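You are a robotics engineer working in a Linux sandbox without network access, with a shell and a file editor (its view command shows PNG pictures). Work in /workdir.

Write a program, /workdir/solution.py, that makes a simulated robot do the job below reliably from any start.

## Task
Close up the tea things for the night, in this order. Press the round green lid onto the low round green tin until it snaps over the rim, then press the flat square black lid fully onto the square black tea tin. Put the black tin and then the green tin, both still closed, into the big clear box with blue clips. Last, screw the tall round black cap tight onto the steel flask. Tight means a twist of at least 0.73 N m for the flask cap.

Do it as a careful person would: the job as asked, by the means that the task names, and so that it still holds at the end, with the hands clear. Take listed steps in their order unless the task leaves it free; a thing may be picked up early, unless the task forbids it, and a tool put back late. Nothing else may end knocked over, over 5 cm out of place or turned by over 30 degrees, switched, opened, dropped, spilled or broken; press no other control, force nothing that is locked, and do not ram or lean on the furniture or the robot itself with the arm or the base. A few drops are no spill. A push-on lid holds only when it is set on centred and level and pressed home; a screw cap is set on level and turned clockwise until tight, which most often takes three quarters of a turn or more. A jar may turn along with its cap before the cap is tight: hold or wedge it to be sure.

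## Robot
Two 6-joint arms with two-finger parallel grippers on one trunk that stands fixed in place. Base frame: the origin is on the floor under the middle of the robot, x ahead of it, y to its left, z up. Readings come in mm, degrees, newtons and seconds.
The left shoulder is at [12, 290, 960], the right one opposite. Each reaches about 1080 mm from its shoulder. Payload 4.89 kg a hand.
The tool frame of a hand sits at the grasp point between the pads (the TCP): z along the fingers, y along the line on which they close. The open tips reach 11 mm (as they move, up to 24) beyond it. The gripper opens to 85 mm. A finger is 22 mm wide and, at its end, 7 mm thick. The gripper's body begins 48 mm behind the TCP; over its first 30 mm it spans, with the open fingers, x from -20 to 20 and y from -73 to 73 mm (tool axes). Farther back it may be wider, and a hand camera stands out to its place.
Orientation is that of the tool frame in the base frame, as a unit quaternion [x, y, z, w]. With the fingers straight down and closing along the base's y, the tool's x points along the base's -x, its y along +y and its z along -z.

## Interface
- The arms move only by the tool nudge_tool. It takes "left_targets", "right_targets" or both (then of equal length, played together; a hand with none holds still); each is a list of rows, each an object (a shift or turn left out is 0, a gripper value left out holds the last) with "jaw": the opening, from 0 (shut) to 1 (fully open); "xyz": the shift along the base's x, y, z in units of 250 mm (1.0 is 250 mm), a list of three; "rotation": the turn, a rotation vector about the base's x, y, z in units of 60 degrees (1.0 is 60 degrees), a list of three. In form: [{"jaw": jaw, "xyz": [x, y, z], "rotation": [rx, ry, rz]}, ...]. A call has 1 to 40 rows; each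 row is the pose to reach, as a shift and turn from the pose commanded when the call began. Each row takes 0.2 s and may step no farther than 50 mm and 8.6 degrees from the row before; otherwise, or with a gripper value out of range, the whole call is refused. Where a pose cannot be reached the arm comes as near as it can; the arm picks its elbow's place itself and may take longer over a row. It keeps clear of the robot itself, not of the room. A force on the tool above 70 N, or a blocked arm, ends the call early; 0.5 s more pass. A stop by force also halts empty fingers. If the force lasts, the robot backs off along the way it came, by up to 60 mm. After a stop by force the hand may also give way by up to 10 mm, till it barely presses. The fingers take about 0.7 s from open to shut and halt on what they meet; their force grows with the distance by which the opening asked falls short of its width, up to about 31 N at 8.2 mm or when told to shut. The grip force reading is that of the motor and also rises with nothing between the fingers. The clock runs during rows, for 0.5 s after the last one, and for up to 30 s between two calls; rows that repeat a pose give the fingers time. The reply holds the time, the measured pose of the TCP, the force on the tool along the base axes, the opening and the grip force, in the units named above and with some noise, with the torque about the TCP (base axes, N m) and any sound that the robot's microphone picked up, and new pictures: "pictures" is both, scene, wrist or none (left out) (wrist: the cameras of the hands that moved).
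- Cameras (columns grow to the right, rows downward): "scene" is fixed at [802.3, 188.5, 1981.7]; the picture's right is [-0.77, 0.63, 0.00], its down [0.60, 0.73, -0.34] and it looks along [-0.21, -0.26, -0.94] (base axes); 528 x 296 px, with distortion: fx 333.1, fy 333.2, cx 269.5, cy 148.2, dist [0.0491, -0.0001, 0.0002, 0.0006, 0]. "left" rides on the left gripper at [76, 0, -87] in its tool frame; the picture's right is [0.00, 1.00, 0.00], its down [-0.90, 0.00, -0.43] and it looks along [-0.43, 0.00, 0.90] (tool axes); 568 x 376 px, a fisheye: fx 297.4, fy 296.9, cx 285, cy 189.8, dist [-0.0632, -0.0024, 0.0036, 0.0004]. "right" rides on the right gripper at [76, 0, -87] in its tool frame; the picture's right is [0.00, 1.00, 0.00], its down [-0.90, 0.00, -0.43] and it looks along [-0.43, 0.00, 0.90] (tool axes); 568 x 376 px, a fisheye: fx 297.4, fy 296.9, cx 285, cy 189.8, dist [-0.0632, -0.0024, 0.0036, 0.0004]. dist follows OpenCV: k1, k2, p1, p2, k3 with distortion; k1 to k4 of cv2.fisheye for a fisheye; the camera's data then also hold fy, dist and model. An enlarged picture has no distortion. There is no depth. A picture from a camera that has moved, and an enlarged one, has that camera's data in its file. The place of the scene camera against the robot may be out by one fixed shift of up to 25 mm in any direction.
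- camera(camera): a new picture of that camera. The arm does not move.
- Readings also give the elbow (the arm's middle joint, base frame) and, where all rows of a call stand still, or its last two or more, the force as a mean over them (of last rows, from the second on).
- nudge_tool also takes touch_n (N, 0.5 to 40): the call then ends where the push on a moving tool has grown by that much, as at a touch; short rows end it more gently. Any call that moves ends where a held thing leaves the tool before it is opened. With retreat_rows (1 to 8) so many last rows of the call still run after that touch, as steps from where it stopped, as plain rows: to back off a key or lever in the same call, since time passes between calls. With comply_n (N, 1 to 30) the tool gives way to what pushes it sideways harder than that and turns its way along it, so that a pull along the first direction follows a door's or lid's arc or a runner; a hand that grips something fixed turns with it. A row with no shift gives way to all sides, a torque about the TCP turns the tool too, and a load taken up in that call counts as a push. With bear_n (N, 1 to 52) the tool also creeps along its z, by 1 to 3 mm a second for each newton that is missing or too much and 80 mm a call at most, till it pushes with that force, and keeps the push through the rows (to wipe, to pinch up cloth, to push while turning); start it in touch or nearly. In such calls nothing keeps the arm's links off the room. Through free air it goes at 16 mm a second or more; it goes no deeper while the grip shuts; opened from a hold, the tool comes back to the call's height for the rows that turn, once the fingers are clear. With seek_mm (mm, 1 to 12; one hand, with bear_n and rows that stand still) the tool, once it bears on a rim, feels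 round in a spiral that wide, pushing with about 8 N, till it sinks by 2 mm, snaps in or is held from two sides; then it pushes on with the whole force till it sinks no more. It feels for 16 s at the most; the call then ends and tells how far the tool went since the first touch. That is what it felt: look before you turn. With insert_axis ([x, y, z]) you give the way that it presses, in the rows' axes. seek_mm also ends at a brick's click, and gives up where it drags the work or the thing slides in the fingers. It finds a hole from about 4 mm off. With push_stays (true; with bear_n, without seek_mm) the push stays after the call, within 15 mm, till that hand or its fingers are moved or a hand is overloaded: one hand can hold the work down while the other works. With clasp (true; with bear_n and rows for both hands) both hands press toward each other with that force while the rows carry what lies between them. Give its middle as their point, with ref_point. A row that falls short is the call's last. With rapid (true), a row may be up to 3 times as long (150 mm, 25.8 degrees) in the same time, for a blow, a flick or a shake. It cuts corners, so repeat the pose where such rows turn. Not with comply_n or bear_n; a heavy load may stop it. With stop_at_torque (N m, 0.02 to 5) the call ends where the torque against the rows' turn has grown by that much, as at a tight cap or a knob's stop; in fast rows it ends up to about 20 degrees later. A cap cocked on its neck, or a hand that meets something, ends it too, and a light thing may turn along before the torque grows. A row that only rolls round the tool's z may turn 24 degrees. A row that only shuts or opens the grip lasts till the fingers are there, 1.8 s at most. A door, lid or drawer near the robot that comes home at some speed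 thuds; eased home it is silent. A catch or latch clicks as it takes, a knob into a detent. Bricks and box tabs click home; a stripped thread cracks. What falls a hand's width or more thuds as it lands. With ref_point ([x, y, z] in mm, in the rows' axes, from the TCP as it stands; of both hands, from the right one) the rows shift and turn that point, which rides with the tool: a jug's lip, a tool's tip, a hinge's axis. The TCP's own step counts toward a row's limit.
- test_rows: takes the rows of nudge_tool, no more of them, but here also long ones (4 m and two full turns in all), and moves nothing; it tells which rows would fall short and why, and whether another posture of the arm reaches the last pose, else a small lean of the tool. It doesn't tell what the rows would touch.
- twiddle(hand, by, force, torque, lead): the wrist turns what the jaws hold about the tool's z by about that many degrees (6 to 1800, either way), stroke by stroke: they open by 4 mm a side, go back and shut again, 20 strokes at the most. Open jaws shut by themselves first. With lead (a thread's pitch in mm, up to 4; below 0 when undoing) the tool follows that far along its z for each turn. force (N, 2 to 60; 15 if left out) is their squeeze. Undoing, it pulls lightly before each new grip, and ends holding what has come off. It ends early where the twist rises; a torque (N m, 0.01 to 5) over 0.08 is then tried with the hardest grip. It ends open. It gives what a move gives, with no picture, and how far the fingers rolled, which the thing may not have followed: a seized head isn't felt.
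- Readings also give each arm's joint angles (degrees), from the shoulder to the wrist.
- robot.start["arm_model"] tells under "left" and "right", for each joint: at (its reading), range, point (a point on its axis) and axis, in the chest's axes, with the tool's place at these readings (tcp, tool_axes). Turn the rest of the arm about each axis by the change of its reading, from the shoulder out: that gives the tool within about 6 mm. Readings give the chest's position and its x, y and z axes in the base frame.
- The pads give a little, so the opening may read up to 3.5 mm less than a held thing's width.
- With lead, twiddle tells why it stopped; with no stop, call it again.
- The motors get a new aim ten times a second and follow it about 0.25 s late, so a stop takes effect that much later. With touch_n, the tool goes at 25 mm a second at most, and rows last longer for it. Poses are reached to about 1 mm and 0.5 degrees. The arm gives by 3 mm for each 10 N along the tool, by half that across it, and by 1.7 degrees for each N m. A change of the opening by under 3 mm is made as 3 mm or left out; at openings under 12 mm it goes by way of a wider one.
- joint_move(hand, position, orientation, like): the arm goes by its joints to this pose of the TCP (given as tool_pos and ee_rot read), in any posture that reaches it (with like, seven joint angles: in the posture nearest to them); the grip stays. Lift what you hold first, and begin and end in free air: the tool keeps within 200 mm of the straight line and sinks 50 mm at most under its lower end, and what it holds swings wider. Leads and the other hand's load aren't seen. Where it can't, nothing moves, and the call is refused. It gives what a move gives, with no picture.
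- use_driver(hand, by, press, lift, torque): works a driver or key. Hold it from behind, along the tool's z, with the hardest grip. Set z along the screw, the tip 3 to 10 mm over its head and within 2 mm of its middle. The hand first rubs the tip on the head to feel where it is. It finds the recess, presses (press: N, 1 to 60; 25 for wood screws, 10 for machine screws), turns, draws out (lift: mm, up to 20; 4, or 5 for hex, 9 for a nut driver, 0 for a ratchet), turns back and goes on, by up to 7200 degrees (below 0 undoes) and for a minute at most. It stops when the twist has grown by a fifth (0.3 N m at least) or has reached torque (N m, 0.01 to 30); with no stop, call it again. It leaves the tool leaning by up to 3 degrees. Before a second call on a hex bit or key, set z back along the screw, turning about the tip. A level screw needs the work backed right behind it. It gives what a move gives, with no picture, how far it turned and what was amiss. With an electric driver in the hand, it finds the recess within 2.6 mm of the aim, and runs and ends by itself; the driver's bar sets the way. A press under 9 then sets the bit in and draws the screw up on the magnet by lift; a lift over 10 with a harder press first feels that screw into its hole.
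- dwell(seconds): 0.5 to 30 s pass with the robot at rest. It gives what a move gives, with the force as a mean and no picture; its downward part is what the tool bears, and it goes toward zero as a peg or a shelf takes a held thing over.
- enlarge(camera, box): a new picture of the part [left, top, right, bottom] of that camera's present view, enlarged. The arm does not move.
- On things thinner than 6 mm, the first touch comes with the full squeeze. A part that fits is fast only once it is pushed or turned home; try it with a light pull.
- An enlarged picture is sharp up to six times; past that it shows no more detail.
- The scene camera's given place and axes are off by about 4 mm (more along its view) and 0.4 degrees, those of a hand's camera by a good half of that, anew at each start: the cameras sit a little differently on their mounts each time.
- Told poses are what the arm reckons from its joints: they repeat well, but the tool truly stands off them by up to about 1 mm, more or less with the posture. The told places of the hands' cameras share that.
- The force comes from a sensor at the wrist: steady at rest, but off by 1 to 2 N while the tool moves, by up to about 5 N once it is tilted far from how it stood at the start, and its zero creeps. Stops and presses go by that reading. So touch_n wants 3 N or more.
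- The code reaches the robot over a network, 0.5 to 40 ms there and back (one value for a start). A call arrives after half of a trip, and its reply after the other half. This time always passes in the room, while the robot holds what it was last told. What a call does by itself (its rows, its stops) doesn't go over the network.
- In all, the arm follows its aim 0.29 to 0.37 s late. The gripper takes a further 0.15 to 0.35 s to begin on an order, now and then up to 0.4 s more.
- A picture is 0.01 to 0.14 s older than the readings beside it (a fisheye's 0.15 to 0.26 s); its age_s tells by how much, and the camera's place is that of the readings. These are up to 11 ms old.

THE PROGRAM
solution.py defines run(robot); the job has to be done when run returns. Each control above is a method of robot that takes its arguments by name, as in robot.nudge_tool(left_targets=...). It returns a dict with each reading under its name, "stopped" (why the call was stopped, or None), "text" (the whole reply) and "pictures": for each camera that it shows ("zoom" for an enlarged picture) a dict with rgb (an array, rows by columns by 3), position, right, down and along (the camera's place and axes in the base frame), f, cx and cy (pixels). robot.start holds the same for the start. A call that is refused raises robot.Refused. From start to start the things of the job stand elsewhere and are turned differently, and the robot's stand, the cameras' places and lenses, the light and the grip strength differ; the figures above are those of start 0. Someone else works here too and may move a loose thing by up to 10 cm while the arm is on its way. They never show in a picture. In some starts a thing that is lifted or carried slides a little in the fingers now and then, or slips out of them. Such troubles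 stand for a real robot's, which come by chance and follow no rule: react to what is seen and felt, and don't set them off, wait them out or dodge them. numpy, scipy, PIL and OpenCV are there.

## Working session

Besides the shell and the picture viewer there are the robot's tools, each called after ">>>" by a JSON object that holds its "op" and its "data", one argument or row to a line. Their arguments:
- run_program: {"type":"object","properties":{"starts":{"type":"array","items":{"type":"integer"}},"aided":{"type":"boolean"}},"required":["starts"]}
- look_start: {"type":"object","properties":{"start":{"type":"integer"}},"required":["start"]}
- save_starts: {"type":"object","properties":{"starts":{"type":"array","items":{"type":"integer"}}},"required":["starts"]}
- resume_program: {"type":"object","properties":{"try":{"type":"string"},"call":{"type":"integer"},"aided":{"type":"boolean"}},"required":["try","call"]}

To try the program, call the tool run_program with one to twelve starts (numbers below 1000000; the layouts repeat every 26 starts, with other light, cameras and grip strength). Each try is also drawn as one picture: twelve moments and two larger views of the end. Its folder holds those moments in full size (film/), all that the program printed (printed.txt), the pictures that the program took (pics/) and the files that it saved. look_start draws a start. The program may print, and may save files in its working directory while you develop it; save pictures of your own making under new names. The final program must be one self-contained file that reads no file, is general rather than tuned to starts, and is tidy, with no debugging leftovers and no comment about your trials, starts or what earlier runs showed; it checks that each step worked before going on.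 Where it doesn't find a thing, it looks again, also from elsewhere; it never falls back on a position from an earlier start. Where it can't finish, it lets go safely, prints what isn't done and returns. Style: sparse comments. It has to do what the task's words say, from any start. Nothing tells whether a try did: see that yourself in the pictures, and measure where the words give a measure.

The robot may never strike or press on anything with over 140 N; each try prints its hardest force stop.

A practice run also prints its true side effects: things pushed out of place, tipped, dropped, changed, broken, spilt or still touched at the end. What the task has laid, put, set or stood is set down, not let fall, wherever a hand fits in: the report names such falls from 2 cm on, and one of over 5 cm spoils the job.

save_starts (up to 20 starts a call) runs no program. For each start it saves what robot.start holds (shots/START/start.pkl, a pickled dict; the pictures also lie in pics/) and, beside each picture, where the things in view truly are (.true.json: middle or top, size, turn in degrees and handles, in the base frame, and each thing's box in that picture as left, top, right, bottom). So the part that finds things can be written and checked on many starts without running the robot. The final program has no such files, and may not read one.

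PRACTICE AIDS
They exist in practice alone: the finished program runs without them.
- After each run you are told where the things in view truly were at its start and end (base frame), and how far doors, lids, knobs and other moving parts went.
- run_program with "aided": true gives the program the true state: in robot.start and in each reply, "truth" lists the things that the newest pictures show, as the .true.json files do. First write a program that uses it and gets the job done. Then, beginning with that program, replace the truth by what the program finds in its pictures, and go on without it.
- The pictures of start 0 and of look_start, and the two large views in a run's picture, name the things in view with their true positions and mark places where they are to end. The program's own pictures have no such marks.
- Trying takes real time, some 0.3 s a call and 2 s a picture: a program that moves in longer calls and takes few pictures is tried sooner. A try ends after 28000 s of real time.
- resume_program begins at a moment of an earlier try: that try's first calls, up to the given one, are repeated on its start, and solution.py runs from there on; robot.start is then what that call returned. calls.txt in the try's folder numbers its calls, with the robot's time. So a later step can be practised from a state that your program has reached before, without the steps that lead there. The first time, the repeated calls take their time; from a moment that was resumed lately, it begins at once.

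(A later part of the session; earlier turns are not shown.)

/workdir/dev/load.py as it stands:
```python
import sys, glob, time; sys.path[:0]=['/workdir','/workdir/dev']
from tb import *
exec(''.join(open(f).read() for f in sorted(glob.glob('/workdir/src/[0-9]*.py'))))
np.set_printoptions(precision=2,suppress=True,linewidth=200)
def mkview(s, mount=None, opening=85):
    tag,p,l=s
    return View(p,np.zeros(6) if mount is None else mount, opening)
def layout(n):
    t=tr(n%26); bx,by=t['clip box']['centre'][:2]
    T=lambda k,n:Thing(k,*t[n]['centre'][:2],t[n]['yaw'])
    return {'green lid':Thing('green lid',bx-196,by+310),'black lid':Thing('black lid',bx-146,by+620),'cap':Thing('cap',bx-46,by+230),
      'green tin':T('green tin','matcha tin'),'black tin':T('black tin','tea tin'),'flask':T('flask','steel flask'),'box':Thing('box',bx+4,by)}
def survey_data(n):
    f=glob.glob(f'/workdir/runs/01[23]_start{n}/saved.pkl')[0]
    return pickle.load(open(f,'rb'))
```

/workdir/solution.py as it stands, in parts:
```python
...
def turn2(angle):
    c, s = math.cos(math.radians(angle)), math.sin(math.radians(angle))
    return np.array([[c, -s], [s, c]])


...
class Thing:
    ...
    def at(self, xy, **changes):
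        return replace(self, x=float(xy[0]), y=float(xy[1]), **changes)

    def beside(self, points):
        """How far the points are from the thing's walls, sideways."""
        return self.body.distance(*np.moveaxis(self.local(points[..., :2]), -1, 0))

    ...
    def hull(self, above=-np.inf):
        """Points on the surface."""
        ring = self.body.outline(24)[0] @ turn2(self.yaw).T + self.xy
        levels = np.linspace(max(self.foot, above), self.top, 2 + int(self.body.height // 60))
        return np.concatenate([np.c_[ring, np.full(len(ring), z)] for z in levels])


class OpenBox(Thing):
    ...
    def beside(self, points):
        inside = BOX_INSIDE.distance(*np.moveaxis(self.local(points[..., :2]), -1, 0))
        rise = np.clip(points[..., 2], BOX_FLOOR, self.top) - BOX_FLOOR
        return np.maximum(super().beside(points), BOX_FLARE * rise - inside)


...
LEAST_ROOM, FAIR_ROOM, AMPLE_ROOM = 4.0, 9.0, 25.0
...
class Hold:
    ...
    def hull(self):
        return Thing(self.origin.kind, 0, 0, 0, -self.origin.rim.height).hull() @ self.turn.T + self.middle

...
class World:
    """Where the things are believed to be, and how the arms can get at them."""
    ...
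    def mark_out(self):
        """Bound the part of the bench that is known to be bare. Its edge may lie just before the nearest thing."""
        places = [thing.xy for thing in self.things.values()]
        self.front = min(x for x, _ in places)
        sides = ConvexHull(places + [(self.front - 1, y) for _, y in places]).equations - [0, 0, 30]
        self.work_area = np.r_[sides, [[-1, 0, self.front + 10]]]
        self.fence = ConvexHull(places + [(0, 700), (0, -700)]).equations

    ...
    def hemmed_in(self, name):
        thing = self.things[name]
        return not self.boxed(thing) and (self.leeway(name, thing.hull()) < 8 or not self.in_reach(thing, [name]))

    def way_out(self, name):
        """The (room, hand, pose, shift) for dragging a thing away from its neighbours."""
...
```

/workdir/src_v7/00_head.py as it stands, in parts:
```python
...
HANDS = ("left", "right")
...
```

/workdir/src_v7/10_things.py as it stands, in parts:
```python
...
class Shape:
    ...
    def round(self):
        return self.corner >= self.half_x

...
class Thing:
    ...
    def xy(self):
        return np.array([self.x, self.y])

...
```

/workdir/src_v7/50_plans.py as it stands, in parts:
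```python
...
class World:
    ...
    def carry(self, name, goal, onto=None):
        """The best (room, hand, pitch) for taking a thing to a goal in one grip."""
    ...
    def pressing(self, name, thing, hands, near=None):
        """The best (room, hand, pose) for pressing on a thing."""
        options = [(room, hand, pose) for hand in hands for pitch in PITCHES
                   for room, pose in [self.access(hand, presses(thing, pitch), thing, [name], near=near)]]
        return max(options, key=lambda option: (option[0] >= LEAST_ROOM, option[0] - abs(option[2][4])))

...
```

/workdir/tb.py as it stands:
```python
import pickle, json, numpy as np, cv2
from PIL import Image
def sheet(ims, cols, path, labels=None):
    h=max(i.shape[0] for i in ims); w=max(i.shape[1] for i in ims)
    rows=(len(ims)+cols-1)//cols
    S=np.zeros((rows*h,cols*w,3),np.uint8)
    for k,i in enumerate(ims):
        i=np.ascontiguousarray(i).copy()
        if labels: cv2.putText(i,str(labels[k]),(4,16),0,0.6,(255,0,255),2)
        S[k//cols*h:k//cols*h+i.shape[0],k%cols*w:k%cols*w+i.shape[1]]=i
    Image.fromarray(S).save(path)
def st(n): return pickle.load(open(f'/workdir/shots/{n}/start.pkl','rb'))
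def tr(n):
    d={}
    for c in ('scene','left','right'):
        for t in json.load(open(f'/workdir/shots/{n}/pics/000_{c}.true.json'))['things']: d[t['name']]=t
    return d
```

View /workdir/pics/a.png

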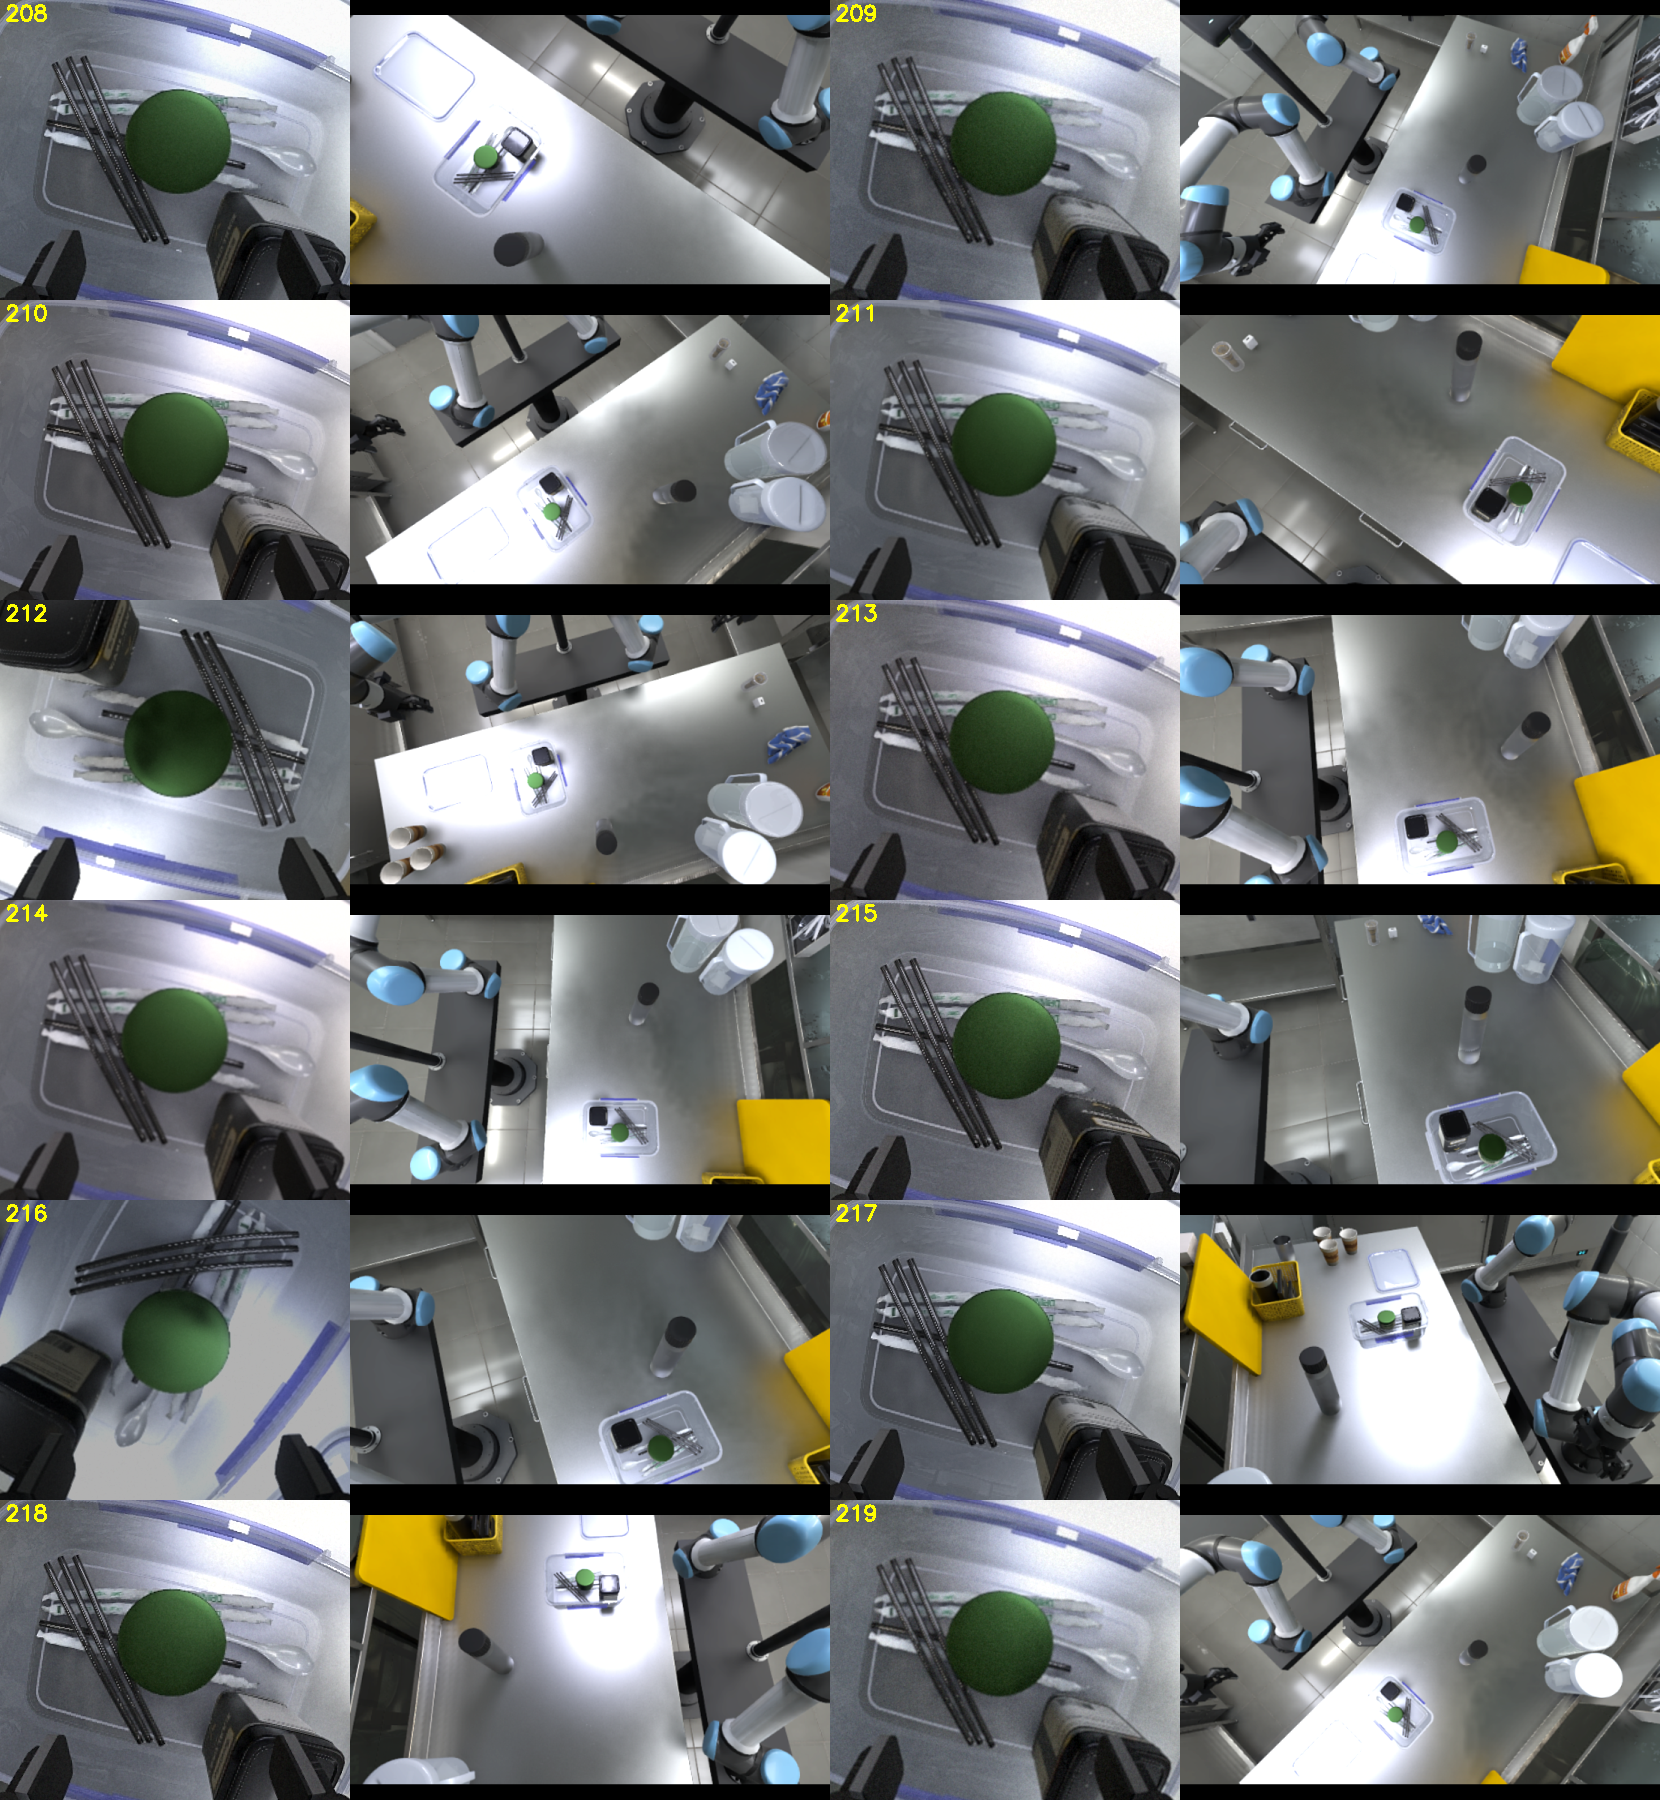

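View /workdir/runs/053_start215/film.png

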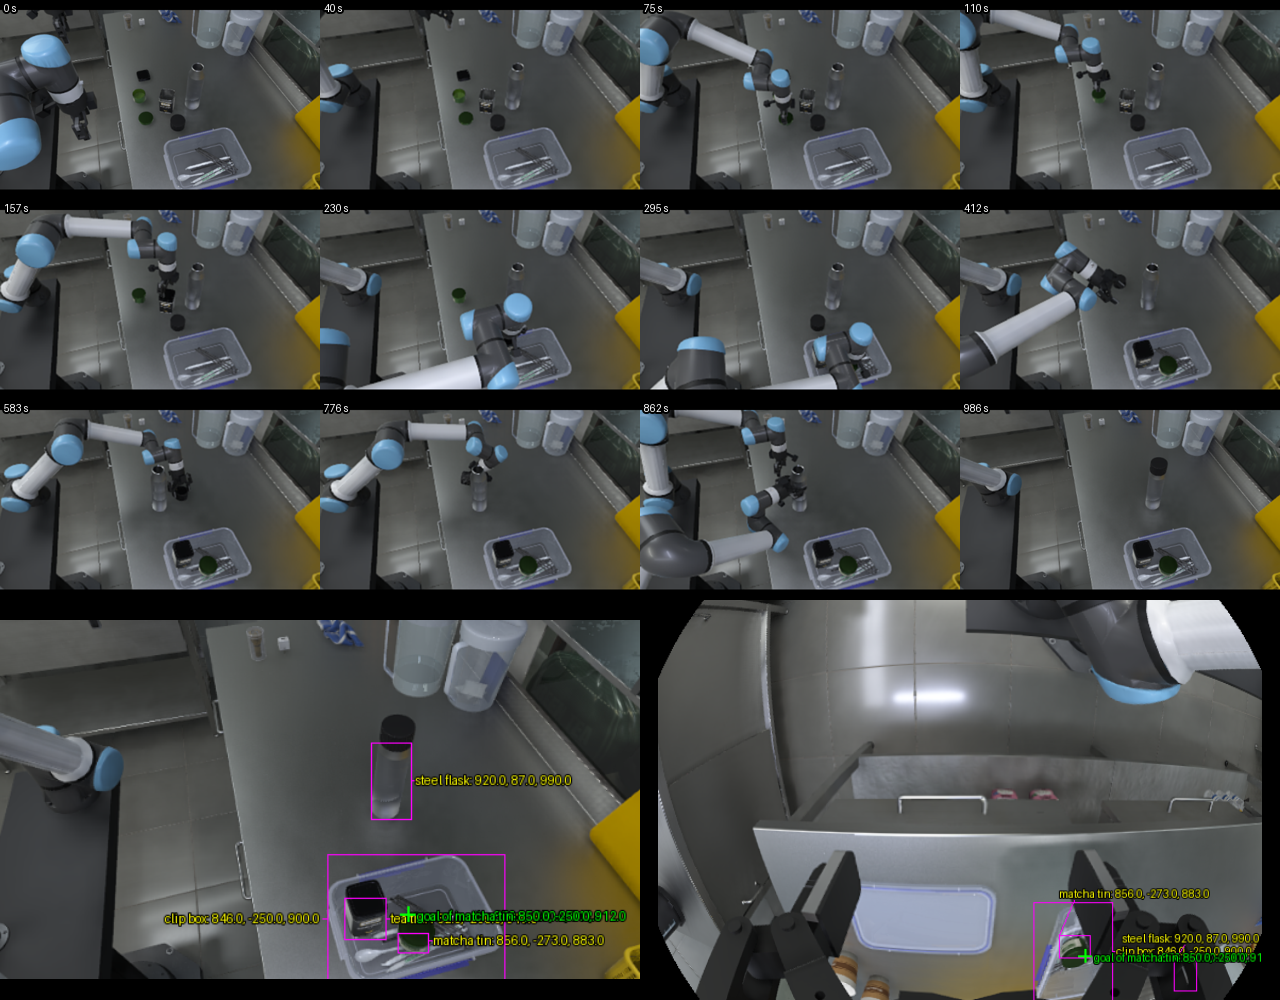

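```bash
cd /workdir/dev && cat > t44.py <<'E'
from load import *
import collections
rng=np.random.default_rng(1); res=collections.Counter()
for n in range(26):
    for _ in range(8):
        w=World(); w.things.update(layout(n)); w.mark_out()
        name=rng.choice(['cap','green lid','black lid']); nb=w.things[rng.choice(['box','flask','black tin','green tin'])]
        kind='lying cap' if name=='cap' and rng.random()<.5 else name
        d=turn2(rng.uniform(0,360))[:,0]; t=Thing(kind,nb.x,nb.y,rng.uniform(0,180)); gap=rng.uniform(-6,12)
        while nb.beside(t.hull()).min()<gap or nb.beside(t.xy)<5: t=t.at(t.xy+d)
        w.things[name]=t
        if min(o.beside(t.xy) for k,o in w.things.items() if k!=name)<15: continue
        steps=0
        while w.hemmed_in(name) and steps<4:
            room,hand,pose,shift=w.way_out(name)
            if room<LEAST_ROOM: steps=f'no room by {nb.kind}'; break
            w.things[name]=w.things[name].at(w.things[name].xy+shift); steps+=1
        res[steps]+=1
print(res)
E
time OMP_NUM_THREADS=1 timeout 500 python t44.py
cd /workdir; md5sum solution.py; cat src_v7/[0-9]*.py | md5sum; grep -nE 'open\(|pickle|truth|imwrite|TODO|debug|start[0-9]' solution.py; grep -n 'print(' solution.py; grep -n '#' solution.py; awk 'length>120' solution.py | wc -l
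python - <<'E'
import cv2,numpy as np
ims=[cv2.imread(f'/workdir/runs/053_start215/pics/{n}.png') for n in ('269_left','294_left','326_left','355_left')]
cv2.imwrite('/workdir/pics/b.png',np.vstack([np.hstack(ims[:2]),np.hstack(ims[2:])]))
E
```

```text
bda5f5788decc09437c6470883cf5234  solution.py
bda5f5788decc09437c6470883cf5234  -
1761:                print(f"Trouble: {trouble}.")
1781:        print(f"The hands may not be clear: {trouble}.")
1782:    print("Not done: " + ", ".join(undone) + "." if undone else "Done.")
40:# ---------------------------------------------------------------- things
85:    body: Shape         # what a finger meets
86:    rim: Shape          # the top edge that a camera sees, at its height
88:    hem: Shape = None   # a cover's lower edge, or the inner edge of the box's rim
89:    depth: float = 0.0  # how far below the top the fingertips grip
169:# ---------------------------------------------------------------- arm geometry
170:# A pose is (x, y, z, spin, pitch, lean): fingers down, leant about x, pitched about y, spun about z.
399:# ---------------------------------------------------------------- the robot's calls
486:# ---------------------------------------------------------------- pictures
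727:    if thing.kind == "box":  # its rim's two edges are easily taken for each other
763:# ---------------------------------------------------------------- plans
885:        slant_cost = 1.5 if thing.body.height < 20 else 0.4  # slanted pads catch little of a flat lid
1077:# ---------------------------------------------------------------- looking
1280:# ---------------------------------------------------------------- the job
1295:    # -- gripping and letting go
1451:    # -- covers that have fallen
1504:    # -- the tins
1565:    # -- the flask
1708:        flask = self.things["flask"]  # once the cap has taken up its twist, the flask turns along
1727:    # -- the whole
0
Traceback (most recent call last):
  File "/workdir/dev/t44.py", line 6, in <module>
    w=World(); w.things.update(layout(n)); w.mark_out()
                               ~~~~~~^^^
  File "/workdir/dev/load.py", line 9, in layout
    t=tr(n%26); bx,by=t['clip box']['centre'][:2]
  File "/workdir/tb.py", line 16, in tr
    for t in json.load(open(f'/workdir/shots/{n}/pics/000_{c}.true.json'))['things']: d[t['name']]=t
                       ~~~~^^^^^^^^^^^^^^^^^^^^^^^^^^^^^^^^^^^^^^^^^^^^^^
FileNotFoundError: [Errno 2] No such file or directory: '/workdir/shots/20/pics/000_scene.true.json'

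real	0m18.973s
user	0m18.619s
sys	0m0.111s
```

View /workdir/pics/b.png

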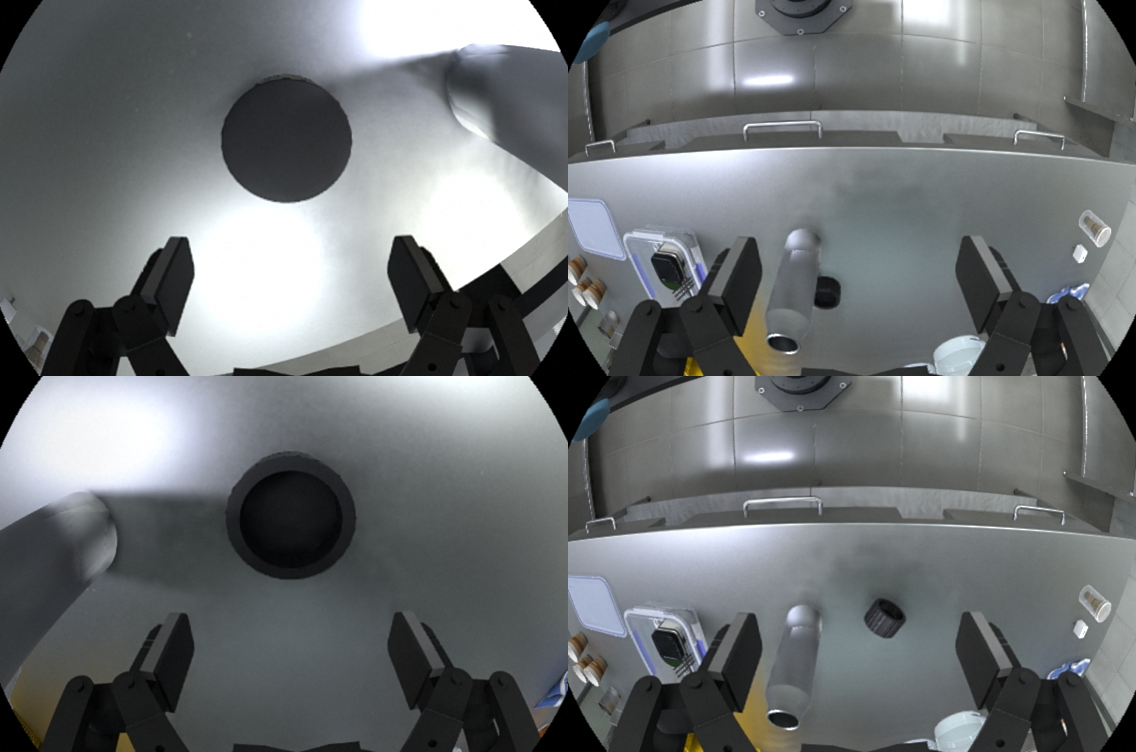

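```bash
cd /workdir/dev && sed -i 's/range(26)/range(20)/; s/range(8)/range(14)/' t44.py && time OMP_NUM_THREADS=1 timeout 500 python t44.py
```

```text
Counter({1: 131, 0: 34, 'no room by flask': 31, 'no room by box': 28, 'no room by black tin': 20, 2: 12, 4: 6, 3: 2, 'no room by green tin': 1})
real	0m35.954s
user	0m35.592s
sys	0m0.062s
```

```bash
cd /workdir/dev && cat > t45.py <<'E'
from load import *
import collections
rng=np.random.default_rng(1); res=collections.Counter()
for n in range(20):
    for _ in range(14):
        w=World(); w.things.update(layout(n)); w.mark_out()
        name=str(rng.choice(['cap','green lid','black lid'])); nb=w.things[rng.choice(['box','flask','black tin','green tin'])]
        kind='lying cap' if name=='cap' and rng.random()<.5 else name
        d=turn2(rng.uniform(0,360))[:,0]; t=Thing(kind,nb.x,nb.y,rng.uniform(0,180)); gap=rng.uniform(-6,12)
        while nb.beside(t.hull()).min()<gap or nb.beside(t.xy)<5: t=t.at(t.xy+d)
        w.things[name]=t
        if min(o.beside(t.xy) for k,o in w.things.items() if k!=name)<15: continue
        steps=0
        while w.hemmed_in(name) and steps<4:
            room,hand,pose,shift=w.way_out(name)
            if room<LEAST_ROOM:
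                t=w.things[name]
                pr=w.pressing(name,t,HANDS)[0]; cr=w.carry(name,t)[0]
                inside=(t.xy@w.work_area[:,:2].T+w.work_area[:,2]).max()
                res[(nb.kind,'old ok' if pr>=4 and cr>=4 else 'old fails','inside' if inside<30 else 'outside')]+=1
                if inside<30 and nb.kind!='flask': print(n,kind,nb.kind,steps,np.round(t.xy),np.round(t.xy-nb.xy),'gap %.0f room %.0f press %.0f carry %.0f'%(gap,room,pr,cr))
                break
            w.things[name]=w.things[name].at(w.things[name].xy+shift); steps+=1
for k in sorted(res): print(k,res[k])
E
OMP_NUM_THREADS=1 timeout 500 python t45.py
```

```text
0 green lid black tin 0 [803. 130.] [ 50. -66.] gap -1 room -inf press 24 carry 13
6 cap black tin 0 [711. 343.] [-59.  73.] gap 9 room -20 press 25 carry 8
7 green lid black tin 0 [843.  69.] [ 66. -33.] gap -3 room -inf press -17 carry -inf
8 green lid black tin 0 [933.   9.] [-11. -83.] gap -0 room -4 press -4 carry -inf
8 black lid green tin 0 [908. 179.] [ 71. -15.] gap -5 room -inf press 5 carry -inf
10 black lid black tin 0 [634. 315.] [31. 98.] gap 9 room -5 press 9 carry -inf
12 black lid black tin 0 [902. 235.] [ 41. -88.] gap 10 room -inf press 10 carry -inf
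14 black lid box 0 [734. -85.] [ 34. 165.] gap -4 room -17 press 16 carry -inf
16 green lid black tin 0 [959. 285.] [72. 29.] gap -1 room -20 press -20 carry -inf
('black tin', 'old fails', 'inside') 5
('black tin', 'old fails', 'outside') 11
('black tin', 'old ok', 'inside') 2
('black tin', 'old ok', 'outside') 2
('box', 'old fails', 'inside') 1
('box', 'old fails', 'outside') 26
('box', 'old ok', 'outside') 1
('flask', 'old fails', 'inside') 10
('flask', 'old fails', 'outside') 20
('flask', 'old ok', 'inside') 1
('green tin', 'old fails', 'inside') 1
```

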